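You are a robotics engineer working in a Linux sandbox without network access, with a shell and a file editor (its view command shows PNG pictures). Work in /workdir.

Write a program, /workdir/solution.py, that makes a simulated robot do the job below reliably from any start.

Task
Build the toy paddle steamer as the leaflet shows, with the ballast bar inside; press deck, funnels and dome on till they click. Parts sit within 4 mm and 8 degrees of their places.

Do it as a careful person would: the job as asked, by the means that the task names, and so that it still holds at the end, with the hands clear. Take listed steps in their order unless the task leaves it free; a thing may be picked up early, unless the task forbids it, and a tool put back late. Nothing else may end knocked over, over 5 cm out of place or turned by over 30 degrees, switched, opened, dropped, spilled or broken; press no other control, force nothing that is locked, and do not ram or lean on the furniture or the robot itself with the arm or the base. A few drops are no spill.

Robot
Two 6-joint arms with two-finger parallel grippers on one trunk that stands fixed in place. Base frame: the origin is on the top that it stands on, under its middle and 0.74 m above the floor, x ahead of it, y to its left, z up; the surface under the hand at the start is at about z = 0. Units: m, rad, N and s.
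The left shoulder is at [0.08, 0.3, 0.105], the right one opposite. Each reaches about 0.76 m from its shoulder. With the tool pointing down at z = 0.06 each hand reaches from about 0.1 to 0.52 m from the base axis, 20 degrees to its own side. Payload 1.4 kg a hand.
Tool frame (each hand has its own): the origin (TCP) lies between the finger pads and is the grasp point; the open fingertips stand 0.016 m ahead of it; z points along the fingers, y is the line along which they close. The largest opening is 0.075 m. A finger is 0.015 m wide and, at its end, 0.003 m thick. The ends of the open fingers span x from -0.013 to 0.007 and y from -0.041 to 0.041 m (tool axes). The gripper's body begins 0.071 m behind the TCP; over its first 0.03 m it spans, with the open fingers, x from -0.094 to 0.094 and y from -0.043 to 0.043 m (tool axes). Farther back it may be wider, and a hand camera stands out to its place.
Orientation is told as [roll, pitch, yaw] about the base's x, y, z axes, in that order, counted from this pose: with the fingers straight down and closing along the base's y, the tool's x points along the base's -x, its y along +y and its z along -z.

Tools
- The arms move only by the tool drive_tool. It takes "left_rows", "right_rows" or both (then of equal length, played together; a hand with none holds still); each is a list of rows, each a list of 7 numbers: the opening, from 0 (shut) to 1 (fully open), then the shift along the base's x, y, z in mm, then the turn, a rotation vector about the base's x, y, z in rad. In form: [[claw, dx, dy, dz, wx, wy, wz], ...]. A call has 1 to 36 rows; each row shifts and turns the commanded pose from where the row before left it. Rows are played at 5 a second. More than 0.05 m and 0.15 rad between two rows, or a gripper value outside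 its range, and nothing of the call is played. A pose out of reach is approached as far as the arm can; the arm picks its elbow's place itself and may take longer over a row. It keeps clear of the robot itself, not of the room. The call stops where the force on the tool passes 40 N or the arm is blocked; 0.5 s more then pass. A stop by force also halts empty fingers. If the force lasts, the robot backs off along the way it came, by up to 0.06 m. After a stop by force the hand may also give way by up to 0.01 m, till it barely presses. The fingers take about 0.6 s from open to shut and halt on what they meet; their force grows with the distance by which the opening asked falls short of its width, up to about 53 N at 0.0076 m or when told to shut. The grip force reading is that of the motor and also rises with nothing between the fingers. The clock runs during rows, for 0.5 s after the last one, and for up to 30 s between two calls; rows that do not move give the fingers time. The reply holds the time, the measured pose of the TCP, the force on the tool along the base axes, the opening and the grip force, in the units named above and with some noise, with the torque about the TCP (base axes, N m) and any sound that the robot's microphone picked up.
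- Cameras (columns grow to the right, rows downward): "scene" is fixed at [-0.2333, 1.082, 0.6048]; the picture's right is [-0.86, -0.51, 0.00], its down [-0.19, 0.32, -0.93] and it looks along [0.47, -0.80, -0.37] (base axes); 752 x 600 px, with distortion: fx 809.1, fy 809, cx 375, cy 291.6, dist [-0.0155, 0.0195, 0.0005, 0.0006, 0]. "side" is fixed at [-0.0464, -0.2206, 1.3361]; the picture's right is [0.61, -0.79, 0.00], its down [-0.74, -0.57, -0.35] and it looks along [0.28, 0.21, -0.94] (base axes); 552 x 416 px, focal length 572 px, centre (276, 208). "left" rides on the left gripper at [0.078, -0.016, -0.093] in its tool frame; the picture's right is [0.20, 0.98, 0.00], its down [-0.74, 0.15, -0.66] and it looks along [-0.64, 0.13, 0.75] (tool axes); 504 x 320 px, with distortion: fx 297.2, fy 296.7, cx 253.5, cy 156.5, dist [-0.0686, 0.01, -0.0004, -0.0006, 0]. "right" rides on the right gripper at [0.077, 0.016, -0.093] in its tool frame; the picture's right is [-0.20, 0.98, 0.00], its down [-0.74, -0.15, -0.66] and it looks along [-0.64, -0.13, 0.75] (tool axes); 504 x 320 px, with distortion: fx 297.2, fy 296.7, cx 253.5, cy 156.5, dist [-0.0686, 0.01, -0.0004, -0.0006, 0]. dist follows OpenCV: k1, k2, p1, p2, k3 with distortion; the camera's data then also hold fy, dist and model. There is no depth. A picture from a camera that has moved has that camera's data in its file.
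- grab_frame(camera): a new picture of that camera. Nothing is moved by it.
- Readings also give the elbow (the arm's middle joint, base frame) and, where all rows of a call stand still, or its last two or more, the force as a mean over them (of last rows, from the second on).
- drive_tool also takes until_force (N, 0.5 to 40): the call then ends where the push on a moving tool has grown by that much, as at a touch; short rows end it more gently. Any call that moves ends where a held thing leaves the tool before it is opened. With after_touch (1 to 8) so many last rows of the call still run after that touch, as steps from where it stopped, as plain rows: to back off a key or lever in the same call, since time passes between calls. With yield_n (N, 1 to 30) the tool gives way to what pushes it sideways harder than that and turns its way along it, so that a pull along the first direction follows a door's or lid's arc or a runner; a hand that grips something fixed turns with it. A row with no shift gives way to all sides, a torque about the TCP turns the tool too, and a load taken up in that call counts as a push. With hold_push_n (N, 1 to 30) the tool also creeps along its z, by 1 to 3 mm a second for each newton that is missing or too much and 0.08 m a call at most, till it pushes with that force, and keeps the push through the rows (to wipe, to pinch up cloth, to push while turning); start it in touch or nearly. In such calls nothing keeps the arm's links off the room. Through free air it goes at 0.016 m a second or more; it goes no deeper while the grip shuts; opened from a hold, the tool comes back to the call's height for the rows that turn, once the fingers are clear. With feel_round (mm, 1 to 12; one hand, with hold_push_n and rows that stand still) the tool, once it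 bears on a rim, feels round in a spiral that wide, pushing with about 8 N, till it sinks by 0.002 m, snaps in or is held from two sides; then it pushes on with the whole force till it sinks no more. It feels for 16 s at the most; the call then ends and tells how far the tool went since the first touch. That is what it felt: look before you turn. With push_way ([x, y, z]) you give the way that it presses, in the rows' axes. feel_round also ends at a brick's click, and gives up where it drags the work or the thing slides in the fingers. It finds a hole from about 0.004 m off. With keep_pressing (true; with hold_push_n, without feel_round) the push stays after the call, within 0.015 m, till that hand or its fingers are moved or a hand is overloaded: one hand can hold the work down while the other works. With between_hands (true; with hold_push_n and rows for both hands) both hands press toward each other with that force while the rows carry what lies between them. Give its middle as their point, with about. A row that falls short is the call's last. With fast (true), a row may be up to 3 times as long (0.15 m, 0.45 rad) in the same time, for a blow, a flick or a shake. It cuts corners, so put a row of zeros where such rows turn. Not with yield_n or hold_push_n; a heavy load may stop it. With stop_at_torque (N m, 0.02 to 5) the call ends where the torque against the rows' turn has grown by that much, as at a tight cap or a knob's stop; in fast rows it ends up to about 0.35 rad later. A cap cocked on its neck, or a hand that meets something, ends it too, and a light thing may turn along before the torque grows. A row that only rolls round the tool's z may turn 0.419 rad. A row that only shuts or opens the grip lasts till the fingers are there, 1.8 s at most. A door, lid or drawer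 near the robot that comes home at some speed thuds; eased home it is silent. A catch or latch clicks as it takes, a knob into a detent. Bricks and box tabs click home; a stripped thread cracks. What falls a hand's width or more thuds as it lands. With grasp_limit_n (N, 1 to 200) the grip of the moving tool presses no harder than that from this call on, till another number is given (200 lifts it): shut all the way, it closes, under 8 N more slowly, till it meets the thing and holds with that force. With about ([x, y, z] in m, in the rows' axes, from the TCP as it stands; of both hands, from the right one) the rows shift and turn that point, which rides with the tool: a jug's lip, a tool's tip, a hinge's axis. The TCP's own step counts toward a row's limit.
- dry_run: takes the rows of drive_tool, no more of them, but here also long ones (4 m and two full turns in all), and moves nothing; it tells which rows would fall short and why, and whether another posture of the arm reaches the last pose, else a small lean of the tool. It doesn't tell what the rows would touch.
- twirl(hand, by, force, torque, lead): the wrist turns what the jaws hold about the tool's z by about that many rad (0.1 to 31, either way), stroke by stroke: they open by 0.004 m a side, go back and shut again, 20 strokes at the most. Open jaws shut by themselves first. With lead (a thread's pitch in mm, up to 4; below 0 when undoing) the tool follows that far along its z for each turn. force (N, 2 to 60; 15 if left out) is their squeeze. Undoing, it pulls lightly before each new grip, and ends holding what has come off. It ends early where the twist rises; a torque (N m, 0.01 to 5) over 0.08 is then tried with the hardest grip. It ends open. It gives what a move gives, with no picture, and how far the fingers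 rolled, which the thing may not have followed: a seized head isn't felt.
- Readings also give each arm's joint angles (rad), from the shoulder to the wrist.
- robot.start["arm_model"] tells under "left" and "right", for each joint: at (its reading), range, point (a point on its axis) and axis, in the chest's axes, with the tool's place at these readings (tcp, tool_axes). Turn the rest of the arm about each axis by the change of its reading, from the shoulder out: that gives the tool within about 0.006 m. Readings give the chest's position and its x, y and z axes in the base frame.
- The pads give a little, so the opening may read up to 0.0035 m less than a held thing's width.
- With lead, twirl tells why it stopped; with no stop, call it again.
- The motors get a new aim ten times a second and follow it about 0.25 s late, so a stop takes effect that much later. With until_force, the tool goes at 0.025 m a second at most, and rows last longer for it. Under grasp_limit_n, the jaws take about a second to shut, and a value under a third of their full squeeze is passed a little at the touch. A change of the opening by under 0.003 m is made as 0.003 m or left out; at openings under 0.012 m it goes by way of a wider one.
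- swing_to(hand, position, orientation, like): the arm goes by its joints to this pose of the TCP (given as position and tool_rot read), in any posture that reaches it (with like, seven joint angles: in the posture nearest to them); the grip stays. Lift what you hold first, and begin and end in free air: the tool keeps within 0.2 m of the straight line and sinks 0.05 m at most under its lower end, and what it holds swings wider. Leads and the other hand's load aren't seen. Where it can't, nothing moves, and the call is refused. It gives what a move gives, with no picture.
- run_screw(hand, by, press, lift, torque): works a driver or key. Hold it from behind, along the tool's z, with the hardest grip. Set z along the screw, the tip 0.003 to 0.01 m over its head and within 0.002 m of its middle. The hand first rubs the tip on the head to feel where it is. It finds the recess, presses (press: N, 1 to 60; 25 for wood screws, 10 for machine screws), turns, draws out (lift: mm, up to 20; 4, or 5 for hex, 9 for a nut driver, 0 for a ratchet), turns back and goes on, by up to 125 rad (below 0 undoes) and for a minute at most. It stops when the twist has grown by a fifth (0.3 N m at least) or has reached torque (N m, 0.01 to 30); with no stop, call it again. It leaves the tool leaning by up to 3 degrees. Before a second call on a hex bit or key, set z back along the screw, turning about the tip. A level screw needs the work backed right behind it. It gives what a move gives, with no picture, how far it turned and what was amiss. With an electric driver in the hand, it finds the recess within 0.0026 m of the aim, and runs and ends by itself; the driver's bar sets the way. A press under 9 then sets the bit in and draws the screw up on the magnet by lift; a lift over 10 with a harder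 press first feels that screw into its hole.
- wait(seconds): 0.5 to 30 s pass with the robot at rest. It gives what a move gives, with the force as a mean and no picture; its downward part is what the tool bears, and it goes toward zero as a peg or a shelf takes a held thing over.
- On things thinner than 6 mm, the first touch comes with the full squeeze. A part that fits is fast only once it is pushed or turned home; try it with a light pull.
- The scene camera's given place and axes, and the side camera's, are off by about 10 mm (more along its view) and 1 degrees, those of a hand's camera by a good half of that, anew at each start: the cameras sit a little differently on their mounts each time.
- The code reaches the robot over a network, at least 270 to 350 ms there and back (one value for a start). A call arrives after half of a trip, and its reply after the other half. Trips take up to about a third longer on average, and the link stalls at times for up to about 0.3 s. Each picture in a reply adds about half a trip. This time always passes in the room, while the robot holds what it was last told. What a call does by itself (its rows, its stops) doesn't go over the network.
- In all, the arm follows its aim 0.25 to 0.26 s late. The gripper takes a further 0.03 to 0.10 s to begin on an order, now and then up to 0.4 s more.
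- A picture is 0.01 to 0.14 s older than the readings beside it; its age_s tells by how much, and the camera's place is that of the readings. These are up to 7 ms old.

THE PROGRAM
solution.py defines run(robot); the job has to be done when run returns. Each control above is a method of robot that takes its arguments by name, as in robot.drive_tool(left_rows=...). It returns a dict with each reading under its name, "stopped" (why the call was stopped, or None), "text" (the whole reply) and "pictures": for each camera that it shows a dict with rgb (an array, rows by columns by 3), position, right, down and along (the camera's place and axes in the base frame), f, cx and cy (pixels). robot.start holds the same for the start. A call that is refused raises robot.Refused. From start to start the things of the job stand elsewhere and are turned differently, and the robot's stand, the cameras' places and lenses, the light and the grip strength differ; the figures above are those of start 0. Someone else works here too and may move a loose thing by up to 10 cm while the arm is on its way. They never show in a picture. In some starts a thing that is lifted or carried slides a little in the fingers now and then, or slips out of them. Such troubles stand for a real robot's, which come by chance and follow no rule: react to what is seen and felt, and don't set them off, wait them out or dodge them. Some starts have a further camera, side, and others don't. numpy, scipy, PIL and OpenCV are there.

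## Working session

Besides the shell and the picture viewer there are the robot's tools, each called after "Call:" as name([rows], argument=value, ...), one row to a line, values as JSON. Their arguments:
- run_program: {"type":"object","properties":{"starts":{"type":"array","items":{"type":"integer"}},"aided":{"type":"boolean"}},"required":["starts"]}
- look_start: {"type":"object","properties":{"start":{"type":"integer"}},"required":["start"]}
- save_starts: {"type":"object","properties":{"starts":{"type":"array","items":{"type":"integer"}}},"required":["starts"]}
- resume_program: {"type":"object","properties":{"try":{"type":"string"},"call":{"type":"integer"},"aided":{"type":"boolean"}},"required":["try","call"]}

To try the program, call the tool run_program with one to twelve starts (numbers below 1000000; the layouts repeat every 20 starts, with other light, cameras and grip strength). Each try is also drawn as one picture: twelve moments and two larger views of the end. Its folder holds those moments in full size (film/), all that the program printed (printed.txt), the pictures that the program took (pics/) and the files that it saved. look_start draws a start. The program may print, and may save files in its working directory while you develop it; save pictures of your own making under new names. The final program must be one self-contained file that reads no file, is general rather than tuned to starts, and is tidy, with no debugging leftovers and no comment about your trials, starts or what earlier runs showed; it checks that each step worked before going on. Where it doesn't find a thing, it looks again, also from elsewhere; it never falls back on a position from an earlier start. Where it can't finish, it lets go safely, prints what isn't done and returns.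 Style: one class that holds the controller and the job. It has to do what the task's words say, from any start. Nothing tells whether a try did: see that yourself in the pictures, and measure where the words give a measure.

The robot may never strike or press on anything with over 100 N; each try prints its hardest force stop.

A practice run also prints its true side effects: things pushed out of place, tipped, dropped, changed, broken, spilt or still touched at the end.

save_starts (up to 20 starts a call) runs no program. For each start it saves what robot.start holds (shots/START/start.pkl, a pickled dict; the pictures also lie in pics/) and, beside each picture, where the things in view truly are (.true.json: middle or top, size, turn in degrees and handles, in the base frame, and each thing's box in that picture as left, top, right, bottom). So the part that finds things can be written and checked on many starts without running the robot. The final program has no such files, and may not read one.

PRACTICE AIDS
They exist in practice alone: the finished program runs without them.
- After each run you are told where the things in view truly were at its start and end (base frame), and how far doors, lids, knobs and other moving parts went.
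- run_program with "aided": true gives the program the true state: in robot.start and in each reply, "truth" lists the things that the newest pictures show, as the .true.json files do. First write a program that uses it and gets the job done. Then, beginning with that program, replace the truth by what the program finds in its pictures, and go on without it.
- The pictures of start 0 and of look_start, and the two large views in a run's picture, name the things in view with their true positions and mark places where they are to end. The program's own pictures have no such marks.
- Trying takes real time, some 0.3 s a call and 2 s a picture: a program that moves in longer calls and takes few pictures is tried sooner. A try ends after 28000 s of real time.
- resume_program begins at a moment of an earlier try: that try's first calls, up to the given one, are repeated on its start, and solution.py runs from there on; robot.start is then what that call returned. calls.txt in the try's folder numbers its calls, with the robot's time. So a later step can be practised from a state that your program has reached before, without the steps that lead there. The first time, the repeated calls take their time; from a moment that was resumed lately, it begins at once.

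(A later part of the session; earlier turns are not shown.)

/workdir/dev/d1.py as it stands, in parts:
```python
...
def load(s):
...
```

```bash
cd /workdir; cat src/d_vision.py
```

```text
# ---------------------------------------------------------------------------------------------
# Seeing: solid models are matched to the edges and colours of a picture
# ---------------------------------------------------------------------------------------------

DIRECTIONS = 8          # edges are sorted into so many directions
FAINT = 3.0             # grey levels per pixel at which an edge counts half
UNSEEN = 0.3            # what a point scores where it is hidden or outside the picture
SWELLING = 0.4          # pixels by which an outline may seem too wide or too narrow
FEWEST_POINTS = 12      # an outline with fewer points is not matched
SCATTER = np.random.default_rng(0).normal(size=(600, 6))


def ramp(value, low, high):
    return np.clip((value - low) / (high - low), 0, 1)


def paint_maps(rgb):
    """For each paint, how well every pixel agrees with it, from 0.1 to 1."""
    exposure = -np.log(1 - np.clip(rgb, 1, 255) / 270)
    hue, colour, value = cv2.split(cv2.cvtColor(exposure, cv2.COLOR_RGB2HSV))
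    light = value / np.median(value)
    colour = colour * value / (value + 0.03)
    glare = 0.5 * ramp(value, 1.8, 2.4)

    def tint(middle, width, pale, strong):
        off = np.abs((hue - middle + 180) % 360 - 180)
        return np.maximum(ramp(off, width + 8, width) * ramp(colour, pale, strong), glare)

    maps = np.ones((BULK + 1, *value.shape), np.float32)
    maps[RED] = tint(0, 8, 0.2, 0.45)
    maps[ORANGE] = tint(19, 7, 0.4, 0.65)
    maps[YELLOW] = tint(42, 10, 0.45, 0.7)
    maps[GREEN] = tint(120, 35, 0.15, 0.35)
    maps[BLUE] = tint(219, 12, 0.22, 0.45)
    maps[WOOD] = tint(36, 9, 0.15, 0.35)
    maps[GREY] = ramp(colour, 0.55, 0.25)
    maps[WHITE] = maps[GREY] * ramp(light, 0.2, 0.45)
    maps[BLACK] = ramp(light, 0.9, 0.5)
    maps[HOLE] = ramp(light, 1.1, 0.7)
    maps[NOTHING] = 1 - 0.7 * (maps[[RED, GREEN, BLUE]].max(axis=0) - glare)
    return 0.1 + 0.9 * maps


def edge_strength(across, along):
    """From the squared slopes of the picture across and along a line: is there an edge?"""
    return across / (across + 3 * along + FAINT**2)


def colour_cast(picture):
    """The colour of grey in a picture that shows much of the work board and the fingers."""
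    pixels = picture["rgb"][::4, ::4].reshape(-1, 3) + 1.0
    warmth = np.log(pixels[:, 0] / pixels[:, 2])
    pale = (np.abs(warmth) < 0.6) & (pixels.min(axis=1) > 30) & (pixels.max(axis=1) < 250)
    low, high = np.percentile(warmth[pale], [15, 45])
    grey = pixels[pale & (warmth >= low) & (warmth <= high)].mean(axis=0)
    return grey / grey.mean()


def prepare(picture, grey):
    """A picture without lens distortion and colour cast, with its slopes, edges and paints."""
    focal = np.array([picture["f"], picture.get("fy", picture["f"])])
    middle = np.array([picture["cx"], picture["cy"]])
    lens = np.vstack([np.c_[np.diag(focal), middle], [0, 0, 1]])
    size = picture["rgb"].shape[1::-1]
    bent = cv2.initUndistortRectifyMap(lens, np.array(picture.get("dist", [0] * 5), float), None,
                                       lens, size, cv2.CV_32FC1)
    rgb = cv2.remap(np.float32(picture["rgb"] / grey), *bent, cv2.INTER_CUBIC,
                    borderMode=cv2.BORDER_REPLICATE)
    rgb = cv2.GaussianBlur(rgb, (0, 0), 0.6)
    tones = rgb @ np.float32([[0.3, 0.59, 0.11], [0.35, -0.29, -0.06], [-0.12, -0.23, 0.35]]).T
    right, down = [cv2.Scharr(tones, -1, *order, scale=1 / 32) for order in ((1, 0), (0, 1))]
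    products = np.stack([(a * b).sum(axis=2) for a, b in ((right, right), (right, down), (down, down))])
    angle = np.arange(DIRECTIONS, dtype=np.float32) * np.pi / DIRECTIONS
    across = np.tensordot(np.c_[np.cos(angle)**2, np.sin(2 * angle), np.sin(angle)**2], products, 1)
    return Record(rgb=rgb, focal=focal, middle=middle, size=np.array(size), slopes=(right, down),
                  edges=edge_strength(across, np.roll(across, DIRECTIONS // 2, axis=0)),
                  paints=paint_maps(rgb), widened={})


def project(view, points):
    return points[..., :2] / np.maximum(points[..., 2:], 0.01) * view.focal + view.middle


def rays_of(view, pixels):
    return np.c_[(pixels - view.middle) / view.focal, np.ones(len(pixels))]


def inside(view, pixels, margin=3):
    return ((pixels > margin) & (pixels < view.size - 1 - margin)).all(axis=-1)


def cells_of(view, pixels):
    """Flat indices of pixels; those outside the picture land on its border."""
    column = np.clip(pixels[..., 0] + 0.5, 0, view.size[0] - 1).astype(np.int32)
    row = np.clip(pixels[..., 1] + 0.5, 0, view.size[1] - 1).astype(np.int32)
    return row * int(view.size[0]) + column


def look_up(maps, layers, cells):
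    return maps.take(cells + layers * maps[0].size)


def cast(scene, rays):
    """Where rays from the camera meet a list of (solid, pose): depth, paint, normal and which."""
    depth, normal = np.full(len(rays), 9.0), np.zeros((len(rays), 3))
    paint, owner = np.full(len(rays), NOTHING), np.full(len(rays), -1)
    ways = unit(rays)
    for number, (shape, pose) in enumerate(scene):
        centres = apply(pose, shape.centres)
        near = (centres**2).sum(axis=1)[:, None] - (centres @ ways.T)**2 < shape.radii[:, None]**2
        eye, local = -pose[:3, 3] @ pose[:3, :3], rays @ pose[:3, :3]
        for index in np.flatnonzero(near.any(axis=1)):
            planes, some = shape.pieces[index].planes, np.flatnonzero(near[index])
            facing = local[some] @ planes[:, :3].T + 1e-12
            far = -(planes[:, :3] @ eye + planes[:, 3]) / facing
            entries = np.where(facing < 0, far, -9)
            entry, leave = entries.max(axis=1), np.where(facing > 0, far, 9).min(axis=1)
            hit = (entry > 0) & (entry < leave) & (entry < depth[some])
            some = some[hit]
            depth[some], paint[some], owner[some] = entry[hit], shape.pieces[index].paint, number
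            normal[some] = planes[entries[hit].argmax(axis=1), :3] @ pose[:3, :3].T
    return depth, paint, normal, owner


def outline(view, shape, pose, others=(), step=3.0):
    """Points on the edges of a solid that the camera can see, `step` pixels apart."""
    eye = -pose[:3, 3] @ pose[:3, :3]
    facing = np.einsum("eki,ei->ek", shape.beside, eye - shape.ends[:, 0]) > 0
    ends = shape.ends[(facing[:, 0] != facing[:, 1]) | (shape.sharp & facing[:, 0])]
    lengths = norm(np.diff(project(view, apply(pose, ends)), axis=1)[:, 0]).clip(1e-9, 900)
    marks = np.r_[0, np.cumsum(lengths)]
    along = np.arange(step / 2, marks[-1], step)
    edge = np.searchsorted(marks, along) - 1
    tangents = ends[edge, 1] - ends[edge, 0]
    points = ends[edge, 0] + tangents * ((along - marks[edge]) / lengths[edge])[:, None]
    placed = apply(pose, points)
    shown = inside(view, project(view, placed)) & (placed[:, 2] > 0.03)
    points, tangents, distance = points[shown], unit(tangents[shown]), placed[shown, 2]
    pixels, normals = pixels_and_normals(view, pose, points, tangents)

    probes = np.vstack([pixels + normals * offset for offset in (0, -0.6, 0.6, -2.5, 2.5)])
    depth, paint, normal, owner = [found.reshape(5, len(points), *found.shape[1:])
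                                   for found in cast([(shape, pose), *others], rays_of(view, probes))]
    folded = (normal[1] * normal[2]).sum(axis=1) < 0.8
    painted = (paint[1] != paint[2]) & (paint[1:3] != BULK).all(axis=0)
    hidden = (depth[0] < distance - 0.0003) | ((owner > 0) & (depth < distance - 0.003)).any(axis=0)
    stepped = np.abs(depth[1] - depth[2]) > 0.004
    keep = (painted | (folded | stepped) & (paint[1] != FINGER)) & ~hidden
    broad = paint[1:3] == paint[3:]
    weights = np.where(painted, 1, 0.4) * np.where(broad.all(axis=0), 1, 0.4)
    dark = np.isin(paint, (BLACK, HOLE)).astype(float)
    brighter = np.where(painted, dark[1] - dark[2], (normal[2] - normal[1]) @ view.camera[2, :3])
    return Record(points=points[keep], tangents=tangents[keep], pixels=pixels[keep],
                  normals=normals[keep], paints=np.where(broad, paint[1:3], BULK)[:, keep],
                  weights=weights[keep], brighter=brighter[keep].round(),
                  outward=((owner[1] == 0) * 1.0 - (owner[2] == 0))[keep])


def pixels_and_normals(view, pose, points, tangents):
    pixels = project(view, apply(pose, points))
    along = unit(project(view, apply(pose, points + tangents * 1e-4)) - pixels)
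    return pixels, along[..., ::-1] * [-1, 1]


def pixel_slopes(view, pose, line):
    """How far each outline point moves across its edge with each of the pose's six numbers."""
    placed = apply(pose, line.points)
    sideways = line.normals * view.focal / placed[:, 2:]
    away = -(sideways * placed[:, :2]).sum(axis=1) / placed[:, 2]
    slopes = np.c_[sideways, away] @ pose[:3, :3]
    return np.c_[slopes, np.cross(line.points, slopes)]


def support(view, line, pixels, normals, slack, free=None):
    """For many placings of an outline, the share of it with fitting edges and paints close by."""
    slack = 1 if slack < 2 else 3 if slack < 5 else 7
    if slack not in view.widened:
        disc = cv2.getStructuringElement(cv2.MORPH_ELLIPSE, (2 * slack + 1,) * 2)
        view.widened[slack] = np.stack([cv2.blur(cv2.dilate(np.uint8(255 * layer), disc), disc.shape)
                                        for layer in (*view.paints, *view.edges.clip(0, 1))])
    maps, cells = view.widened[slack], cells_of(view, pixels)
    direction = np.round(np.arctan2(normals[:, 1], normals[:, 0]) * DIRECTIONS / np.pi).astype(int)
    score = np.float32(255.0**-3)
    for layers in (*line.paints, len(view.paints) + direction % DIRECTIONS):
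        score = score * look_up(maps, layers, cells)
    shown = inside(view, pixels) if free is None else free.take(cells)
    return np.where(shown, score, UNSEEN) @ line.weights / line.weights.sum()


def rough_match(view, line, pose, covariance, doubt):
    """Tries many poses that the covariance allows, closing in on the best of them."""
    some = slice(None, None, len(line.points) // 120 + 1)
    few = Record(paints=line.paints[:, some], weights=line.weights[some])
    root = np.linalg.cholesky(covariance)
    best = np.zeros((1, 6))
    for scale in (1.2, 0.5, 0.2):
        tried = np.vstack([best, np.resize(best, SCATTER.shape) + scale * SCATTER])
        pixels = project(view, apply(pose @ motion(tried @ root.T), line.points[some]))
        score = 60 * support(view, few, pixels, line.normals[some], doubt * scale / 2)
        best = tried[np.argsort((tried**2).sum(axis=1) / 2 - score)[:12]]
    return pose @ motion(root @ best[0])


def edges_near(view, line, reach):
    """The strongest edges on a short line across each outline point: offsets and strengths."""
    offsets = np.arange(-reach - 1, reach + 2)
    pixels = np.float32(line.pixels[:, None] + line.normals[:, None] * offsets[:, None])
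    right, down = [cv2.remap(slope, pixels, None, cv2.INTER_CUBIC) for slope in view.slopes]
    cos, sin = line.normals.T[:, :, None, None]
    rise = cos * right + sin * down
    across, along = norm(rise), norm(cos * down - sin * right)
    before, here, after = across[:, :-2], across[:, 1:-1], across[:, 2:]
    strength = edge_strength(here**2, along[:, 1:-1]**2) * ((here > before) & (here >= after))
    strength[rise[:, 1:-1, 0] * line.brighter[:, None] < 0] *= 0.15
    places = offsets[1:-1] + ((before - after) / np.minimum(before - 2 * here + after, -1e-6) / 2).clip(-1, 1)
    for paints, side in zip(line.paints, (-2, 2)):
        beside = line.pixels[:, None] + line.normals[:, None] * (places[..., None] + side)
        strength = strength * look_up(view.paints, paints[:, None], cells_of(view, beside))
    strength = strength * np.sqrt(here / ((here * strength).max(axis=1, keepdims=True) + 1e-6)).clip(0, 1)
    best = np.argsort(-strength, axis=1)[:, :3]
    return np.take_along_axis(places, best, 1), np.take_along_axis(strength, best, 1)


def fine_match(view, line, pose, offset, stiffness, width, tries):
    """Pulls an outline onto the edges within about `width` pixels, from several starts at once.

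    `offset` is how far the pose already is from the expected one, `stiffness` what draws it back.
    Shading makes a thing look a little fatter or thinner; that is a seventh unknown.
    """
    places, strengths = edges_near(view, line, int(3 * width))
    slopes = np.c_[pixel_slopes(view, pose, line), line.outward]
    offset, stiffness = np.r_[offset, 0], block_diag(stiffness, SWELLING**-2)
    loose = inverse(stiffness + 2 * slopes.T @ slopes / len(slopes) / width**2)
    steps = SCATTER[:tries, :6] @ np.linalg.cholesky(loose).T[:6]
    steps[0] = 0
    for blur in np.geomspace(0.8 * width, max(0.3 * width, 0.8), 7):
        misses = places - (steps @ slopes.T)[..., None]
        shares = strengths * np.exp(-0.5 * (misses / blur)**2)
        found = shares.sum(axis=2)
        trust = 0.5 / blur * line.weights / (found + 0.15)
        information = (slopes.T * (trust * found)[:, None]) @ slopes
        pull = (trust * (shares * misses).sum(axis=2)) @ slopes - (offset + steps) @ stiffness
        steps = steps + np.linalg.solve(information + stiffness, pull[..., None])[..., 0]
    length = line.weights.sum()
    share = (strengths * np.exp(-0.5 * misses**2)).sum(axis=2).clip(0, 0.7) @ line.weights / (0.7 * length)
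    surprise = ((offset + steps) @ stiffness * (offset + steps)).sum(axis=1)
    best = np.argmax(share - surprise / 200)
    told, mixed = information[best, :6, :6], information[best, 6, :6]
    told = told - np.outer(mixed, mixed) / (information[best, 6, 6] + stiffness[6, 6])
    return Record(pose=pose @ motion(steps[best, :6]), information=told, surprise=surprise[best],
                  length=length, share=share[best])


def match(view, shape, pose, covariance, others):
    """Fits a solid to a picture, from an expected pose in the camera's frame and its covariance.

    Gives the pose, what the picture tells about it (an information matrix), how far it is from
    the expected one, the length of the outline and the share of it that was found; or None if
    too little of the solid is in sight.
    """
    line = outline(view, shape, pose, others)
    if len(line.points) < FEWEST_POINTS:
        return None
    slopes = pixel_slopes(view, pose, line)
    doubt = np.sqrt(((slopes @ covariance) * slopes).sum(axis=1).mean())
    fit = Record(pose=rough_match(view, line, pose, covariance, doubt) if doubt > 2.5 else pose)
    for width, tries in [(5.0, 24)] * int(doubt > 5) + [(2.6, 24), (1.4, 1)]:
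        if fit.pose is not pose:
            line = outline(view, shape, fit.pose, others)
        if len(line.points) < FEWEST_POINTS:
            return None
        offset = vector_of(inverse(pose) @ fit.pose)
        fit = fine_match(view, line, fit.pose, offset, inverse(covariance), width, tries)
    return fit


def free_pixels(view, scene):
    """A mask of the pixels that none of the solids covers, without the picture's border."""
    covered = np.zeros(view.size[::-1], np.uint8)
    for shape, pose in scene:
        for part in shape.pieces:
            pixels = project(view, apply(pose, part.corners)).round().astype(np.int32)
            cv2.fillConvexPoly(covered, cv2.convexHull(pixels), 1)
    return cv2.dilate(covered, np.ones((5, 5)), borderValue=1) == 0


def sketch(view, shape, pose):
    """A coarse outline of a solid as seen from about that side, with dots of paint inside it."""
    side = tuple(np.round(5 * unit(-pose[:3, 3] @ pose[:3, :3] - shape.centre)).astype(int))
    if side not in shape.sketches:
        facing = (shift([0, 0, shape.radius * view.focal[0] / 50])
                  @ swing(unit(np.array(side)), np.array([0, 0, -1])) @ shift(-shape.centre))
        step = len(outline(view, shape, facing).points) / 20
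        line = shape.sketches[side] = outline(view, shape, facing, step=step)
        rays = rays_of(view, view.middle + 35 * SCATTER[:, :2])
        depth, paint = cast([(shape, facing)], rays)[:2]
        some = np.flatnonzero(paint != NOTHING)[:24]
        line.dots, line.dot_paints = apply(inverse(facing), rays[some] * depth[some, None]), paint[some]
    return shape.sketches[side]


def resting(shape, rest):
    """The pose of a solid that lies that way on the plane z = 0, over the origin."""
    centre = point_of(rest, shape.centre)
    return shift([-centre[0], -centre[1], -apply(rest, shape.corners)[:, 2].min()]) @ rest


def headings(thing, rest, count):
    """Turns about the vertical, a full circle in `count` steps, but only those that differ."""
    same = np.sum((rest @ thing.twins @ rest.T)[:, 2, 2] > 0.999)
    return turn(Z, np.arange(max(count // same, 1)) * 2 * np.pi / count)


def seed_pixels(view, paint, size, free):
    """Pixels where a thing of that paint and radius may be: with edges both ways around them."""
    around = np.ones((2 * int(size) + 5,) * 2, np.uint8)
    edged = np.stack([cv2.dilate(np.uint8(free & (layer > 0.75)), around) for layer in view.edges])
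    cornered = (edged & np.roll(edged, DIRECTIONS // 2, axis=0)).any(axis=0)
    painted = cv2.blur(np.where(free, view.paints[paint], 0.3), (int(size * 0.4) + 1,) * 2) > 0.5
    painted = cv2.dilate(np.uint8(painted), np.ones((int(size) + 3,) * 2, np.uint8))
    stride = int(np.clip(0.07 * size + 1.5, 2, 6))
    return np.argwhere((painted & cornered)[::stride, ::stride])[:, ::-1] * stride


def guesses(view, thing, rests, free, allowed):
    """Slides a thing's outline over a picture, in every heading; gives (score, pose) pairs.

    `free` masks the pixels that no known thing covers; `allowed` tells of places on the board's
    level whether the thing may be there.
    """
    shape, eye, to_camera = thing.shape, view.camera[:3, 3], inverse(view.camera)
    size = shape.radius * view.focal[0] / max(eye[2], 0.12)
    seeds = seed_pixels(view, shape.pieces[0].paint, size, free)
    rays = rays_of(view, seeds) @ view.camera[:3, :3].T
    seeds, rays = seeds[rays[:, 2] < -0.3], rays[rays[:, 2] < -0.3]
    found = []
    for rest in rests:
        lying = headings(thing, rest, 36) @ lifted(resting(shape, rest), BOARD_TOP)
        height = point_of(lying[0], shape.centre)[2]
        places = (eye + rays * (height - eye[2]) / rays[:, 2:]) * [1, 1, 0]
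        tiles = np.where(allowed(places), (seeds // 80) @ [1, 100], -1)
        for tile in np.unique(tiles[tiles >= 0]):
            some = np.flatnonzero(tiles == tile)
            middle = some[np.argmin(norm(seeds[some] - seeds[some].mean(axis=0)))]
            steps = np.float32(seeds[some] - seeds[middle])[:, None]
            for pose in lying:
                seen = to_camera @ shift(places[middle]) @ pose
                line = sketch(view, shape, seen)
                dots = cells_of(view, np.float32(project(view, apply(seen, line.dots))) + steps)
                filled = np.where(free.take(dots), look_up(view.paints, line.dot_paints, dots), 0.5).mean(axis=1)
                fair = np.flatnonzero(filled > 0.52)
                if len(fair):
                    pixels, normals = pixels_and_normals(view, seen, line.points, line.tangents)
                    pixels = np.float32(pixels) + steps[fair]
                    scores = filled[fair] * support(view, line, pixels, normals, 0.07 * size, free)
                    found.append((scores.max(), shift(places[some[fair[scores.argmax()]]]) @ pose))
    return found


def gap(thing, one, other):
    """How far a thing's corners are apart in two poses, at most, with its best twin."""
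    corners = thing.shape.corners[::len(thing.shape.corners) // 24 + 1]
    return norm(apply(one @ thing.twins, corners) - apply(other, corners)).max(axis=1).min()


def merit(fit):
    """The share of the outline that was found, less a fine for being far from the expected."""
    return fit.share - max(fit.surprise - 12, 0) / 80


def learned(shared, doubt, fit):
    """By how much a match shrinks a covariance that has `shared` in common with the pose."""
    less = shared @ np.linalg.solve(np.eye(6) + fit.information @ doubt, fit.information) @ shared.T
    return (less + less.T) / 2


def leeway(thing, pose, deviations, axes=None):
    """A covariance for a thing's pose, from deviations about its centre in the given axes."""
    frame = shift(thing.shape.centre)
    frame[:3, :3] = pose[:3, :3].T if axes is None else pose[:3, :3].T @ axes[:3, :3]
    covariance = spread(frame, deviations)
    if is_round(thing):
        covariance[5] = covariance[:, 5] = 0
    return covariance + 1e-10 * np.eye(6)


def is_round(thing):
    return len(thing.twins) >= len(ROUND)
```

```bash
cd /workdir; cat src/e_filter.py src/f_find.py; cat dev/d1.py dev/d5.py dev/viz.py dev/drv.py
```

```text
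# ---------------------------------------------------------------------------------------------
# The controller and the job
# ---------------------------------------------------------------------------------------------

# Standard deviations in m and rad, for the six numbers of a pose or for the six joints.
JOINT_OFFSET = np.array([15, 15, 20, 60, 30, 40]) * 0.001
JOINT_PLAY = np.array([1.5, 1.5, 1.5, 3, 3, 3]) * 0.001
BACKLASH = np.array([2.2, 0.8, 0.5, 1, 0.7, 0.5]) * 0.001
FOOT_OFFSET = np.array([15, 6, 7, 10, 18, 1]) * 0.001
CAMERA_OFFSET = np.array([3.5, 3.5, 8, 9, 9, 9]) * 0.001
MODEL_ERROR = np.array([0.15, 0.15, 0.15, 1.5, 1.5, 1.5]) * 0.001
FINGER_ERROR = np.array([0.25, 0.15, 0.25, 6, 6, 6]) * 0.001
VIEW_ERROR = np.array([2.5, 2.5, 1.5, 6, 6, 6]) * 0.001
LYING_FLAT = np.array([4, 4, 0.2, 3, 3, 120]) * 0.001
LYING_ANYHOW = np.array([4, 4, 4, 220, 220, 120]) * 0.001
NUDGED = np.array([7, 7, 0.1, 1, 1, 100]) * 0.001

IN_SIGHT = 0.52         # share of its outline that has to be found for a thing to count as seen


class SteamerBuilder:
    """Keeps track of the arms and the parts, moves the arms and builds the steamer."""

    def __init__(self, robot):
        self.robot = robot
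        self.state, self.covariance = np.zeros(0), np.zeros((0, 0))
        self.arms = [self.new_arm(hand) for hand in SIDES]
        self.board = item("work board", solid((GREY, box(*BOARD_HALF / MM, (0, BOARD_TOP / MM)))))
        self.hull = item("hull", hull_solid())
        self.parts = leaflet_steps()
        self.things = [self.hull, *self.parts, self.board]
        named = {thing.name: thing for thing in self.things}
        for thing in self.things:
            thing.carrier = named.get(thing.carrier)
            thing.slot, thing.parent, thing.local = self.new_slot(np.zeros((6, 6))), None, None
        self.fixtures = []
        self.read(robot.start)

    # -----------------------------------------------------------------------------------------
    # What is known: a tree of frames, each with six numbers in one Kalman filter
    # -----------------------------------------------------------------------------------------

    def new_slot(self, covariance):
        self.state = np.r_[self.state, np.zeros(6)]
        self.covariance = block_diag(self.covariance, covariance)
        return slice(len(self.state) - 6, len(self.state))

    def new_arm(self, hand):
        def frame(parent, local, covariance):
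            return Record(parent=parent, local=local, slot=self.new_slot(covariance))

        side, tool = SIDES[hand], read_tool(self.robot.start, hand)
        arm = frame(None, np.eye(4), spread(shift([0.06, 0.3 * side, 0.105]), FOOT_OFFSET))
        arm.hand, arm.side, arm.command, arm.claw = hand, side, backward(side, tool), 1.0
        arm.offset, arm.play, arm.backlash = [self.new_slot(np.diag(deviations**2))
                                              for deviations in (JOINT_OFFSET, JOINT_PLAY, BACKLASH)]
        mount = inverse(tool) @ read_camera(self.robot.start["pictures"][hand])
        arm.camera = frame(arm, mount, np.diag(CAMERA_OFFSET**2))
        arm.fingers = frame(arm, np.eye(4), np.diag(FINGER_ERROR**2))
        arm.looked_from, arm.grey = arm.command, np.ones(3)
        arm.lag = np.array([FRICTION, FRICTION])
        return arm

    def read(self, reply):
        for arm in self.arms:
            arm.q = backward(arm.side, read_tool(reply, arm.hand))
            arm.opening = reply[arm.hand + "_width"]

    def joint_errors(self, arm, state):
        """How far the joints truly are from their readings."""
        pulled = np.clip((arm.command - arm.q) / FRICTION, -1, 1)
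        return (state[..., arm.offset] + state[..., arm.play]
                - pulled * (BACKLASH + state[..., arm.backlash]))

    def pose_of(self, frame, state=None):
        """The true pose of a thing, a camera or an arm's tool, as well as it is known."""
        if frame is None:
            return np.eye(4)
        state = self.state if state is None else state
        pose = self.pose_of(frame.parent, state) @ frame.local @ motion(state[..., frame.slot])
        if hasattr(frame, "hand"):
            pose = pose @ forward(frame.side, frame.q + self.joint_errors(frame, state))
        return pose

    def between(self, one, other):
        """The pose of one frame in another, and how it changes with the filter's state."""
        count = len(self.state)
        states = self.state + 1e-5 * np.eye(count + 1, count, -1)
        poses = inverse(self.pose_of(one, states)) @ self.pose_of(other, states)
        return poses[0], vector_of(inverse(poses[0]) @ poses[1:]).T / 1e-5

    def put(self, thing, parent, pose, deviations, axes=None):
        """Starts afresh with a thing: it is at about this pose, and goes with that parent."""
        thing.parent, thing.local = parent, inverse(self.pose_of(parent)) @ pose
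        self.state[thing.slot] = self.covariance[thing.slot] = self.covariance[:, thing.slot] = 0
        self.unsettle(thing, deviations, axes)

    def unsettle(self, thing, deviations, axes=None):
        """Allows for a thing having moved by about so much."""
        self.covariance[thing.slot, thing.slot] += leeway(thing, self.pose_of(thing), deviations, axes)

    def known(self):
        return [thing for thing in self.things if thing.local is not None]

    def scene(self, view, without=None):
        """The solids in a view with their poses in the camera's frame."""
        to_camera = inverse(view.camera)
        solids = [(thing.shape, to_camera @ self.pose_of(thing))
                  for thing in self.known() if thing is not without and thing is not self.board]
        solids += [(shape, to_camera @ self.pose_of(self.board) @ pose) for shape, pose in self.fixtures]
        return solids if without is view.arm.fingers else solids + [view.fingers]

    def track(self, view, thing, moved=None, axes=None):
        """Matches a thing in the newest view and learns from it; tells whether it is there.

        Gives None if too little of it can be seen.  If it is not where it should be, it is
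        looked for as far off as `moved` allows.
        """
        camera = view.arm.camera
        expected, slopes = self.between(camera, thing)
        others, noise = self.scene(view, thing), np.diag(MODEL_ERROR**2)
        doubt = slopes @ self.covariance @ slopes.T + noise
        fit = match(view, thing.shape, expected, doubt, others)
        if fit is None:
            return None
        if moved is not None and merit(fit) < 0.7:
            wider = doubt + leeway(thing, self.pose_of(thing), moved, axes)
            other = match(view, thing.shape, expected, wider, others)
            if other and merit(other) > max(merit(fit) + 0.1, IN_SIGHT):
                self.unsettle(thing, moved, axes)
                fit = other
        thing.fit = fit
        if merit(fit) < IN_SIGHT:
            return False
        before = self.state.copy()
        for _ in range(2):
            expected, slopes = self.between(camera, thing)
            shared = self.covariance @ slopes.T
            doubt = slopes @ shared + noise
            change = vector_of(inverse(expected) @ fit.pose) + slopes @ (self.state - before)
            self.state = before + shared @ np.linalg.solve(doubt, change)
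        self.covariance -= learned(shared, doubt, fit)
        view.camera = self.pose_of(camera)
        return True

    def new_view(self, arm, picture):
        """Makes a picture ready for matching; the joints' play has changed on the way here."""
        kept = 0.95 * np.exp(-norm(arm.q - arm.looked_from) / 0.6)
        arm.looked_from = arm.q
        self.state[arm.play] *= kept
        self.covariance[arm.play] *= kept
        self.covariance[:, arm.play] *= kept
        self.covariance[arm.play, arm.play] += (1 - kept**2) * np.diag(JOINT_PLAY**2)
        arm.fingers.shape = finger_solid(round(arm.opening, 4))
        view = prepare(picture, arm.grey)
        view.arm, view.camera = arm, self.pose_of(arm.camera)
        view.fingers = arm.fingers.shape, inverse(view.camera) @ self.pose_of(arm)
        return view

    # -----------------------------------------------------------------------------------------
    # Finding things
    # -----------------------------------------------------------------------------------------

    def on_board(self, points):
        """How far points are inside the work board's rim; below zero they are beside it."""
        if self.board.local is None:
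            return np.ones(points.shape[:-1])
        board = self.pose_of(self.board)
        return (BOARD_HALF - np.abs((points - board[:3, 3]) @ board[:3, :2])).min(axis=-1)

    def way_to_lie(self, thing, pose, eye):
        """For a guess made at the board's height: flat on it, flat on the table, or aslant."""
        rim = self.on_board(apply(pose, thing.shape.corners))
        if not thing.stand and rim.min() > 0.004:
            return pose, LYING_FLAT
        if not thing.stand and rim.max() < -0.01:
            ray = point_of(pose, thing.shape.centre) - eye
            return shift(-ray / ray[2] * BOARD_TOP) @ pose, LYING_FLAT
        return pose, LYING_ANYHOW

    def weigh(self, thing, pose, deviations, views):
        """Follows a guess through several views and adds up what speaks for it."""
        covariance = leeway(thing, pose, deviations)
        length = found = 0
        for view in views:
            expected = inverse(view.camera) @ pose
            doubt = covariance + leeway(thing, pose, view.error)
            fit = match(view, thing.shape, expected, doubt, self.scene(view, thing))
            if fit:
                length, found = length + fit.length, found + fit.length * merit(fit)
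            if found <= 0.8 * IN_SIGHT * length:
                break
            if fit and merit(fit) > IN_SIGHT:
                change = vector_of(inverse(expected) @ fit.pose)
                pose = pose @ motion(covariance @ np.linalg.solve(doubt, change))
                covariance = covariance - learned(covariance, doubt, fit)
        return Record(pose=pose, deviations=deviations, share=found / (length + 4),
                      evidence=found - IN_SIGHT * length)

    def recognise(self, thing, views, rests, allowed, tries=8):
        """The poses at which the views may show a thing, the likeliest first."""
        tried = []
        for view in views:
            free = free_pixels(view, self.scene(view, thing))
            tried += [(*guess, view) for guess in guesses(view, thing, rests, free, allowed)]
        tried.sort(key=lambda guess: -guess[0])
        taken, results = [], []
        for score, pose, view in tried:
            if len(taken) == tries or score < max(0.2, 0.7 * tried[0][0]):
                break
            if all(gap(thing, pose, other) > 0.5 * thing.shape.radius for other in taken):
                taken.append(pose)
                in_turn = [view] + [other for other in views if other is not view]
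                way = self.way_to_lie(thing, pose, view.camera[:3, 3])
                results.append(self.weigh(thing, *way, in_turn))
        return sorted(results, key=lambda result: -result.evidence)

    def mosaic(self, views, points, measure):
        """The mean of a map of the views at points in space; zero where none shows them."""
        total, count = np.zeros((2, *points.shape[:-1]))
        for view in views:
            cells = cells_of(view, project(view, apply(inverse(view.camera), points)))
            shown = free_pixels(view, self.scene(view)).take(cells)
            total, count = total + shown * measure(view).take(cells), count + shown
        return total / np.maximum(count, 1)

    def find_furniture(self, views):
        """Finds the grey work board, and the leaflet that leans back from its far edge."""
        cell = 0.004
        floor = np.moveaxis(np.mgrid[0.1:0.7:cell, -0.7:0.7:cell, BOARD_TOP:1][..., 0], 0, -1)
        grey = self.mosaic(views, floor, lambda view: (view.paints[WOOD] < 0.4) - 0.5)
        votes = cv2.blur(grey, tuple((2 * BOARD_HALF[::-1] / cell).astype(int)),
                         borderType=cv2.BORDER_CONSTANT)
        board = shift(floor.reshape(-1, 3)[votes.argmax()] * [1, 1, 0])
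        self.put(self.board, None, board, np.array([5, 5, 0.1, 0.3, 0.3, 15]) * 0.001)

        leaning = shift([BOARD_HALF[0] + 0.003, 0, 0]) @ turn(Y, 0.47)
        sheet = np.moveaxis(np.mgrid[0:1, -0.6:0.6:cell, 0.03:0.15:cell][:, 0], 0, -1)
        printed = self.mosaic(views, apply(board @ leaning, sheet), lambda view: cv2.dilate(
            np.float32(view.edges.max(axis=0) > 0.8), np.ones((15, 15))) - 0.55)
        votes = np.convolve(printed.mean(axis=1), np.ones(int(0.42 / cell)), "same")
        self.leaflet = shift([0, sheet[votes.argmax(), 0, 1], 0]) @ leaning
        self.fixtures.append((solid((WHITE, box((0, 4), 215, (0, 305)))), self.leaflet))

    def within_reach(self, places):
        """Tells of places on the table whether they are in front of the robot and the leaflet."""
        free = (np.abs(places[:, 0] - 0.36) < 0.28) & (np.abs(places[:, 1]) < 0.6)
        if self.board.local is not None:
            foot = (self.pose_of(self.board) @ self.leaflet)[:3, 3]
            free &= (places[:, 0] < foot[0]) | (np.abs(places[:, 1] - foot[1]) > 0.21)
        return free

import sys,pickle,time
from viz import *
from core import *
from lay import truth
def load(s):
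    S=pickle.load(open(f'/workdir/runs/008_start{s}/shots.pkl','rb'))
    start=dict(S[0]['st']);start['pictures']={x['cam']:x['pic'] for x in S[:2]}
    b=SteamerBuilder(Record(start=start))
    b.arms[0].grey=colour_cast(S[4]['pic']);b.arms[1].grey=colour_cast(S[11]['pic'])
    def view(i):
        x=S[i];b.read(x['st']);arm=b.arms[x['cam']=='right'];arm.command=x['qc'][x['cam']]
        v=b.new_view(arm,x['pic']);v.error=VIEW_ERROR;v.truth=x['truth'];return v
    return b,view
def fs(r,f): return '-' if r is None else '%s%.2f/%.0f'%('' if r else '!',f.share,f.surprise)
def rs(R): return '['+' '.join('%.2f:%.0f%s'%(r.share,r.evidence,'' if r.deviations is LYING_FLAT else 't') for r in R[:4])+']'
def calibrate(s,verbose=True):
    b,view=load(s);o=[];t0=time.time()
    for i in(0,1):
        v=view(i);o.append(fs(b.track(v,v.arm.fingers),v.arm.fingers.fit))
    o.append('|')
    vs=[view(i) for i in(3,5,4)]
    for v in vs:v.error=np.array([12,12,15,60,60,10])*.001
    R=b.recognise(b.hull,vs,b.hull.rests,lambda p:np.ones(len(p),bool));o.append(rs(R))
    T=R[0].pose;T=shift([T[0,3],T[1,3],BOARD_TOP])@turn(Z,np.arctan2(T[1,0],T[0,0]))
    b.put(b.hull,None,T,np.array([20,20,.1,.3,.3,100])*.001);b.hv=[]
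    for i in(4,7,8,11,14,15):
        v=view(i);o.append(fs(b.track(v,b.hull),b.hull.fit));b.hv.append(v)
    if verbose:print(s,*o,round(time.time()-t0,1))
    return b,view
ALL=(21,23,26,27,29,30,31,33,34,37)
if __name__=='__main__':
    ims=[]
    for s in ALL:
        try:b,view=calibrate(s);ims.append(draw(b,b.hv[4],1))
        except IndexError:print(s,'none')
    mont(ims,'../v/a.png',4,1)
from d1 import *
def run(s):
    b,view=calibrate(s,V);t0=time.time();views=[]
    for i in(11,10,12,13,9,4,3,5,6,2):
        v=view(i);b.track(v,b.hull);views.append(v);v.error=np.array([4,4,2,8,8,8])*.001
    b.find_furniture(views);TR=truth(s%20)
    tr=lambda n:[x for x in TR if NAMES.get(x['name'],x['name']) in n or n in x['name']]
    off=centre(b,b.hull)-tr('hull')[0]['centre']
    print('  off',off*1000,'board',(centre(b,b.board)-tr('work board')[-1]['centre']-off)[:2]*1000,'leaflet',round(b.leaflet[1,3],3),[round(x['centre'][1]-centre(b,b.board)[1],3).item() for x in tr('leaflet')],round(time.time()-t0,1))
    for t in sorted(b.parts,key=lambda t:t.shape.pieces[0].paint):
        t0=time.time();R=b.recognise(t,views,t.rests[:t.usual],b.within_reach)
        if not R:print('  ',t.name,'NONE');continue
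        b.put(t,None,R[0].pose,R[0].deviations);c=centre(b,t)-off
        x=min(tr(t.name) or [dict(centre=[0,0,0],tilt=0,yaw=0)],key=lambda x:norm(c-x['centre']));e=(c-x['centre'])*1000;T=R[0].pose
        bad=norm(e)>9 or abs(tilt(T)-x['tilt'])>10 and t.name!='paddle wheel'
        if bad or R[0].share<.65 or V:print('  ',t.name,'BAD'*int(bad),e.round(),'tilt %.0f/%d yaw %.0f/%d'%(tilt(T),x['tilt'],np.degrees(np.arctan2(T[1,0],T[0,0])),x['yaw']),rs(R),round(time.time()-t0,1))
    return b,views
V=len(sys.argv)==2
for s in sys.argv[1:]:
    try:b,views=run(int(s))
    except IndexError:print(s,'no hull')
if V:mont([draw(b,v,1) for v in views[:4]+views[5:9]],'../v/a.png',4,1,rot=True)
import numpy as np,cv2
import core as C
from mont import mont
np.set_printoptions(precision=2,suppress=True,linewidth=200)
NAMES={'toy hull':'hull','toy deck':'deck','toy cabin':'cabin','cabin roof':'roof','toy wheelhouse':'wheelhouse','toy funnel':'funnel','wheelhouse dome':'dome','toy barrel':'barrel','toy lifebuoy':'lifebuoy','toy mast':'mast','paddle wheel':'paddle wheel','ballast bar':'ballast bar','grey work board':'work board'}
def draw(b,view,scale=2,items=None):
    im=cv2.resize(np.clip(view.rgb,0,255).astype(np.uint8)[...,::-1],None,fx=scale,fy=scale,interpolation=cv2.INTER_CUBIC)
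    if items is None:
        items=b.scene(view)
        if b.board.local is not None:items=items+[(b.board.shape,C.inverse(view.camera)@b.pose_of(b.board))]
    for i,(m,T) in enumerate(items):
        E=C.outline(view,m,T,items[:i]+items[i+1:],step=3/scale)
        for u,v in ((E.pixels+0.5)*scale-0.5).round().astype(int): im[v,u]=(255,255,0) if im[v,u].mean()<150 else (255,0,120)
    return im
def centre(b,t,pose=None): return C.point_of(b.pose_of(t) if pose is None else pose,t.shape.centre)
def tilt(T): return np.degrees(np.arccos(np.clip(T[2,2],-1,1)))
def hits(view,shape,pose,others,scale=3,step=2):
    """outline points coloured by whether they are matched: green yes, blue no"""
    im=cv2.resize(np.clip(view.rgb,0,255).astype(np.uint8)[...,::-1],None,fx=scale,fy=scale,interpolation=cv2.INTER_CUBIC)
    E=C.outline(view,shape,pose,others,step=step)
    if not len(E.points):return im
    p,s=C.edges_near(view,E,3);f=(s*np.exp(-.5*(p/.8)**2)).sum(1)
    px=((E.pixels+0.5)*scale-0.5).round().astype(int)
    for (u,v),g in zip(px,f): im[v:v+2,u:u+2]=(0,255,0) if g>0.4 else (255,120,0)
    lo=np.maximum(px.min(0)-25,0);hi=px.max(0)+25
    return im[lo[1]:hi[1],lo[0]:hi[0]]
import numpy as np,pickle
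from kin import *
np.set_printoptions(precision=4,suppress=True,linewidth=200)
def camT(h):
    s=SIDE[h]
    R=np.array([[0.2035*s,0.979,0],[-0.738,0.153*s,-0.657],[-0.643,0.134*s,0.754]]).T
    U,_,V=np.linalg.svd(R)
    return T_(U@V,[0.0781,-0.0171,-0.0929] if s>0 else [0.0766,0.0165,-0.0931])
DB=np.array([7,25,16,16,16,14])*1e-3
class Drv:
    def __init__(s,robot):
        s.r=robot;s.st=robot.start;s.qc={h:ik(h,pose_of(s.st,h)) for h in SIDE};s.g={h:1.0 for h in SIDE};s.shots=[];s.truth={}
        s.upd(s.st);s.log=[]
    def upd(s,r):
        n=0
        for t in r.get('truth',[]):
            s.truth[t['name']+(str(n) if t['name']=='toy funnel' else '')]=t;n+=t['name']=='toy funnel'
    def q(s,h): return ik(h,pose_of(s.st,h))
    def T(s,h): return pose_of(s.st,h)
    def path(s,h,qs,g=None,hold=0,step=1.0,**kw):
        if g is not None:s.g[h]=g
        rows=[];q0=s.qc[h]
        for q1 in qs:
            n=1
            while True:
                Ts=[fk(h,q0+(q1-q0)*i/n) for i in range(n+1)]
                rr=[row(a,b,s.g[h]) for a,b in zip(Ts,Ts[1:])]
                if all(np.linalg.norm(r[1:4])<45*step and np.linalg.norm(r[4:])<0.14*step for r in rr):break
                n+=1
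            rows+=rr;q0=q1
        rows+=[[s.g[h],0,0,0,0,0,0]]*hold
        for i in range(0,len(rows),36):
            s.st=s.r.drive_tool(**{h+'_rows':rows[i:i+36]},**kw)
            ex={k:v for k,v in s.st.items() if not k.startswith(('left_','right_','chest','t','pictures')) and 'allow' not in k and v}
            if ex:print('!!',ex)
        s.qc[h]=q0;s.log.append((h,q0,{k:v for k,v in s.st.items() if k!='truth'}))
    def go(s,h,T,g=None,it=0,**kw):
        q=ik(h,T);assert ok(q,0.0),q
        s.goq(h,q,g,it,**kw)
    def goq(s,h,q,g=None,it=0,**kw):
        e=q-s.q(h)
        s.path(h,[np.clip(np.where(abs(e)>0.002,q+np.sign(e)*DB,s.qc[h]),LO,HI)],g,hold=1,**kw)
        for i in range(it):
            e=q-s.q(h)
            if abs(e).max()<0.004:break
            s.path(h,[np.clip(np.where(abs(e)>0.002,q+np.sign(e)*DB,s.qc[h]),LO,HI)],g,hold=1)
    def grip(s,h,g,**kw): s.path(h,[s.qc[h]],g,hold=2,**kw)
    def pic(s,c,tag=''):
        r=s.r.grab_frame(camera=c);s.upd(r)
        d=dict(cam=c,tag=tag,pic=r['pictures'][c],truth=r.get('truth'),st={k:v for k,v in s.st.items() if k not in('truth','pictures','text','arm_model')},qc=dict(s.qc))
        s.shots.append(d);return d
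    def save(s): pickle.dump(s.shots,open('shots.pkl','wb'));pickle.dump(s.log,open('log.pkl','wb'))
def tool(p,yaw,tilt=0,lean=0): return T_(rz(yaw)@ry(-tilt)@rx(lean)@D,p)
def view(h,target,yaw,tilt,dist,v=-0.22,lean=0,u=0):
    R=rz(yaw)@ry(-tilt)@rx(lean)@D;C=camT(h)
    d=C[:3,:3]@[u,v,1];d/=np.linalg.norm(d)
    return T_(R,np.array(target)-R@(C[:3,3]+d*dist))
def azim(h,p): return np.arctan2(p[1]-0.3*SIDE[h],p[0]-0.06)
HOME=np.array([0,-0.1,1.45,1.35,1.57,0])
```

View /workdir/start0/pics/000_scene.png

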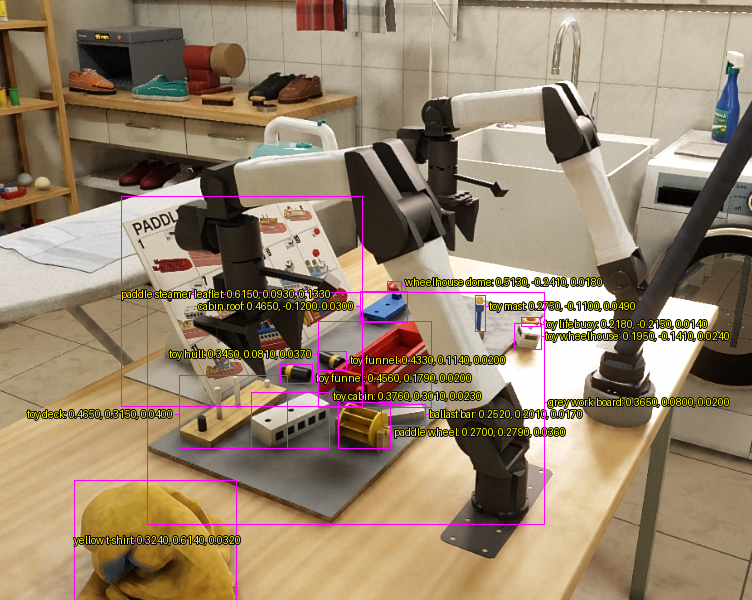

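```bash
cd /workdir; ls v runs | head -120; cat dev/mont.py dev/show.py dev/lay.py; ls shots | head -30
```

```text
runs:
002_start0
003_start0
003_start8
004_start0
005_start18
006_start0
007_start0
008_start21
008_start23
008_start26
008_start27
008_start29
008_start30
008_start31
008_start33
008_start34
008_start37

v:
a.png
b.png
c.png
d.png
scenes.png
sides.png
import cv2,numpy as np,sys
def mont(ims,out,cols=3,scale=1.0,rot=False,labels=None):
    L=[]
    for k,im in enumerate(ims):
        lab=labels[k] if labels else None
        if isinstance(im,str):
            lab=lab or im.split('/')[-1]; im=cv2.imread(im)
        if rot: im=im[::-1,::-1]
        im=np.ascontiguousarray(im)
        if scale!=1: im=cv2.resize(im,None,fx=scale,fy=scale,interpolation=cv2.INTER_CUBIC if scale>1 else cv2.INTER_AREA)
        if lab:
            cv2.putText(im,lab,(3,14),0,0.5,(0,0,0),3);cv2.putText(im,lab,(3,14),0,0.5,(0,255,255),1)
        L.append(im)
    H=max(i.shape[0] for i in L);W=max(i.shape[1] for i in L)
    rows=(len(L)+cols-1)//cols
    M=np.zeros((rows*H,cols*W,3),np.uint8)
    for k,im in enumerate(L): M[k//cols*H:k//cols*H+im.shape[0],k%cols*W:k%cols*W+im.shape[1]]=im
    cv2.imwrite(out,M)
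if __name__=='__main__':
    mont(sys.argv[5:],sys.argv[1],int(sys.argv[2]),float(sys.argv[3]),int(sys.argv[4]))
import pickle,sys
from mont import *
S=pickle.load(open(sys.argv[1]+'/shots.pkl','rb'))
tags=sys.argv[2].split(',')
sel=[(i,s) for i,s in enumerate(S) if s['tag'] in tags or str(i) in tags or tags==['all']]
crop=eval(sys.argv[5]) if len(sys.argv)>5 else (0,2000,0,2000)
mont([s['pic']['rgb'][crop[0]:crop[1],crop[2]:crop[3],::-1] for i,s in sel],'/workdir/v/a.png',int(sys.argv[3]),float(sys.argv[4]),True,[f"{i} {s['tag']}" for i,s in sel])
import json,glob,pickle
import numpy as np
def truth(s):
    T={}
    for f in sorted(glob.glob(f'/workdir/shots/{s}/pics/*.true.json')):
        for t in json.load(open(f))['things']:
            k=(t['name'],tuple(t.get('centre',t.get('top',[0]))))
            T[k]=t
    return list(T.values())
if __name__=='__main__':
  for s in range(20):
    d=pickle.load(open(f'/workdir/shots/{s}/start.pkl','rb'));P=d['pictures']
    print('=====',s,d['left_position'],d['right_position'],'scene',P['scene']['position'],P['scene']['rgb'].shape,P['scene']['f'],'side',(P['side']['position'],P['side']['rgb'].shape,P['side']['f']) if 'side' in P else None,P['left']['rgb'].shape,P['left']['f'])
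    for t in sorted(truth(s),key=lambda t:t['name']):
        print('  %-24s'%t['name'],t.get('centre'),t.get('size'),t.get('yaw'),t.get('tilt'),t.get('foot_top_z'))
0
1
10
11
12
13
14
15
16
17
18
19
2
3
4
5
6
7
8
9
```

```bash
cd /workdir; python3 -c "
import pickle
L=pickle.load(open('runs/008_start27/log.pkl','rb'))
for h,q,r in L[:2]:
    print(h,q); print(r)
"; cat solution.py
```

```text
left [-0.257 -0.225  1.516  1.334  1.586 -0.014]
{'stopped': None, 'text': "t: 2.0\nleft_position: [0.3105, 0.3686, 0.2624]\nleft_tool_rot: [0.014, -0.518, 0.244]\nleft_force: [1.0, -0.8, 3.4]\nleft_moment: [-0.08, 0.03, 0.08]\nleft_width: 0.0\nleft_grasp_force: 41.3\nleft_joint angles: [-0.26, -0.218, 0.0, 1.487, 1.354, 1.578, -0.014]\nleft_elbow: [0.0239, 0.29, 0.363]\nright_position: [0.3975, -0.2934, 0.1208]\nright_tool_rot: [0.01, 0.023, -0.007]\nright_force: [0.0, 0.5, -0.1]\nright_moment: [0.01, 0.0, 0.04]\nright_width: 0.075\nright_grasp_force: 0.0\nright_joint angles: [0.012, 0.452, 0.0, 1.29, 1.421, 1.56, 0.019]\nright_elbow: [0.1951, -0.2981, 0.3429]\nleft joints allow a turn about the tool's z of: [2.094, -2.269]\nchest position: [-0.0001, 0.0001, 0.1051]\nchest axes: [[1.0, 0.0, 0.0], [0.0, 1.0, 0.0], [0.0, 0.0, 1.0]]", 't': 2.0, 'left_position': [0.3105, 0.3686, 0.2624], 'left_tool_rot': [0.014, -0.518, 0.244], 'left_force': [1.0, -0.8, 3.4], 'left_moment': [-0.08, 0.03, 0.08], 'left_width': 0.0, 'left_grasp_force': 41.3, 'left_joint angles': [-0.26, -0.218, 0.0, 1.487, 1.354, 1.578, -0.014], 'left_elbow': [0.0239, 0.29, 0.363], 'right_position': [0.3975, -0.2934, 0.1208], 'right_tool_rot': [0.01, 0.023, -0.007], 'right_force': [0.0, 0.5, -0.1], 'right_moment': [0.01, 0.0, 0.04], 'right_width': 0.075, 'right_grasp_force': 0.0, 'right_joint angles': [0.012, 0.452, 0.0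, 1.29, 1.421, 1.56, 0.019], 'right_elbow': [0.1951, -0.2981, 0.3429], "left joints allow a turn about the tool's z of": [2.094, -2.269], 'chest position': [-0.0001, 0.0001, 0.1051], 'chest axes': [[1.0, 0.0, 0.0], [0.0, 1.0, 0.0], [0.0, 0.0, 1.0]], 'pictures': {}}
right [-0.257 -0.225  1.516  1.334  1.586 -0.014]
{'stopped': None, 'text': "t: 4.1\nleft_position: [0.3106, 0.3686, 0.2624]\nleft_tool_rot: [0.014, -0.518, 0.244]\nleft_force: [0.2, -0.6, 3.1]\nleft_moment: [-0.04, 0.04, 0.07]\nleft_width: 0.0\nleft_grasp_force: 41.2\nleft_joint angles: [-0.26, -0.218, 0.0, 1.487, 1.354, 1.578, -0.014]\nleft_elbow: [0.0239, 0.29, 0.363]\nright_position: [0.3101, -0.364, 0.2606]\nright_tool_rot: [-0.005, -0.513, -0.255]\nright_force: [2.2, 0.6, 4.1]\nright_moment: [0.09, 0.07, -0.02]\nright_width: 0.0\nright_grasp_force: 37.1\nright_joint angles: [-0.246, -0.222, 0.0, 1.496, 1.354, 1.58, 0.007]\nright_elbow: [0.023, -0.2909, 0.3629]\nright joints allow a turn about the tool's z of: [2.269, -2.094]\nchest position: [-0.0001, 0.0001, 0.1051]\nchest axes: [[1.0, 0.0, 0.0], [0.0, 1.0, 0.0], [0.0, 0.0, 1.0]]", 't': 4.1, 'left_position': [0.3106, 0.3686, 0.2624], 'left_tool_rot': [0.014, -0.518, 0.244], 'left_force': [0.2, -0.6, 3.1], 'left_moment': [-0.04, 0.04, 0.07], 'left_width': 0.0, 'left_grasp_force': 41.2, 'left_joint angles': [-0.26, -0.218, 0.0, 1.487, 1.354, 1.578, -0.014], 'left_elbow': [0.0239, 0.29, 0.363], 'right_position': [0.3101, -0.364, 0.2606], 'right_tool_rot': [-0.005, -0.513, -0.255], 'right_force': [2.2, 0.6, 4.1], 'right_moment': [0.09, 0.07, -0.02], 'right_width': 0.0, 'right_grasp_force': 37.1, 'right_joint angles': [-0.246, -0.222, 0.0, 1.496, 1.354, 1.58, 0.007], 'right_elbow': [0.023, -0.2909, 0.3629], "right joints allow a turn about the tool's z of":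 [2.269, -2.094], 'chest position': [-0.0001, 0.0001, 0.1051], 'chest axes': [[1.0, 0.0, 0.0], [0.0, 1.0, 0.0], [0.0, 0.0, 1.0]], 'pictures': {}}
import sys,time
sys.path.insert(0,'/workdir/dev')
from drv import *
PARKED = np.array([-0.25, -0.2, 1.5, 1.35, 1.57, 0.0])
SV=np.array([[-0.13, -0.13, 1.63, 1.48, 2.2, -1.85],[0.92, -0.34, 1.89, 1.43, 2.42, -1.81],[0.14, -0.42, 1.94, 1.15, 0.84, 1.73],[-0.39, -0.37, 1.84, 1.3, 0.93, 1.95],[-0.66, -0.09, 1.57, 1.39, 0.93, 1.77]])
def run(robot):
    d=Drv(robot);tr=dict(d.truth);t0=time.time()
    try:
      for h in SIDE:
        d.shots.append(dict(cam=h,tag='start',pic=robot.start['pictures'][h],truth=robot.start['truth'],st={k:v for k,v in d.st.items() if k not in('truth','pictures','text','arm_model')},qc=dict(d.qc)))
      for h in SIDE:d.goq(h,PARKED,g=0)
      for h in SIDE:
        for q in SV:d.goq(h,q);d.pic(h,'survey')
        p=np.array(tr['toy hull']['centre'])+[0,0.04*SIDE[h],0]
        for dy in (1.3,-0.6):
            for out in np.arange(0,0.7,0.05):
                az=azim(h,p);R=rz(az)@ry(-out)@rz(dy*SIDE[h])@D;C=camT(h)
                v=C[:3,:3]@[0,-0.25,1];v/=np.linalg.norm(v)
                for dist in np.arange(0.12,0.6,0.01):
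                    T=T_(R,p-R@(C[:3,3]+v*dist))
                    if T[2,3]>=0.135:break
                if ok(ik(h,T),0.04):d.go(h,T);d.pic(h,'hull');break
        d.goq(h,PARKED)
    finally: d.save();print(round(t0),round(time.time()-t0))
```

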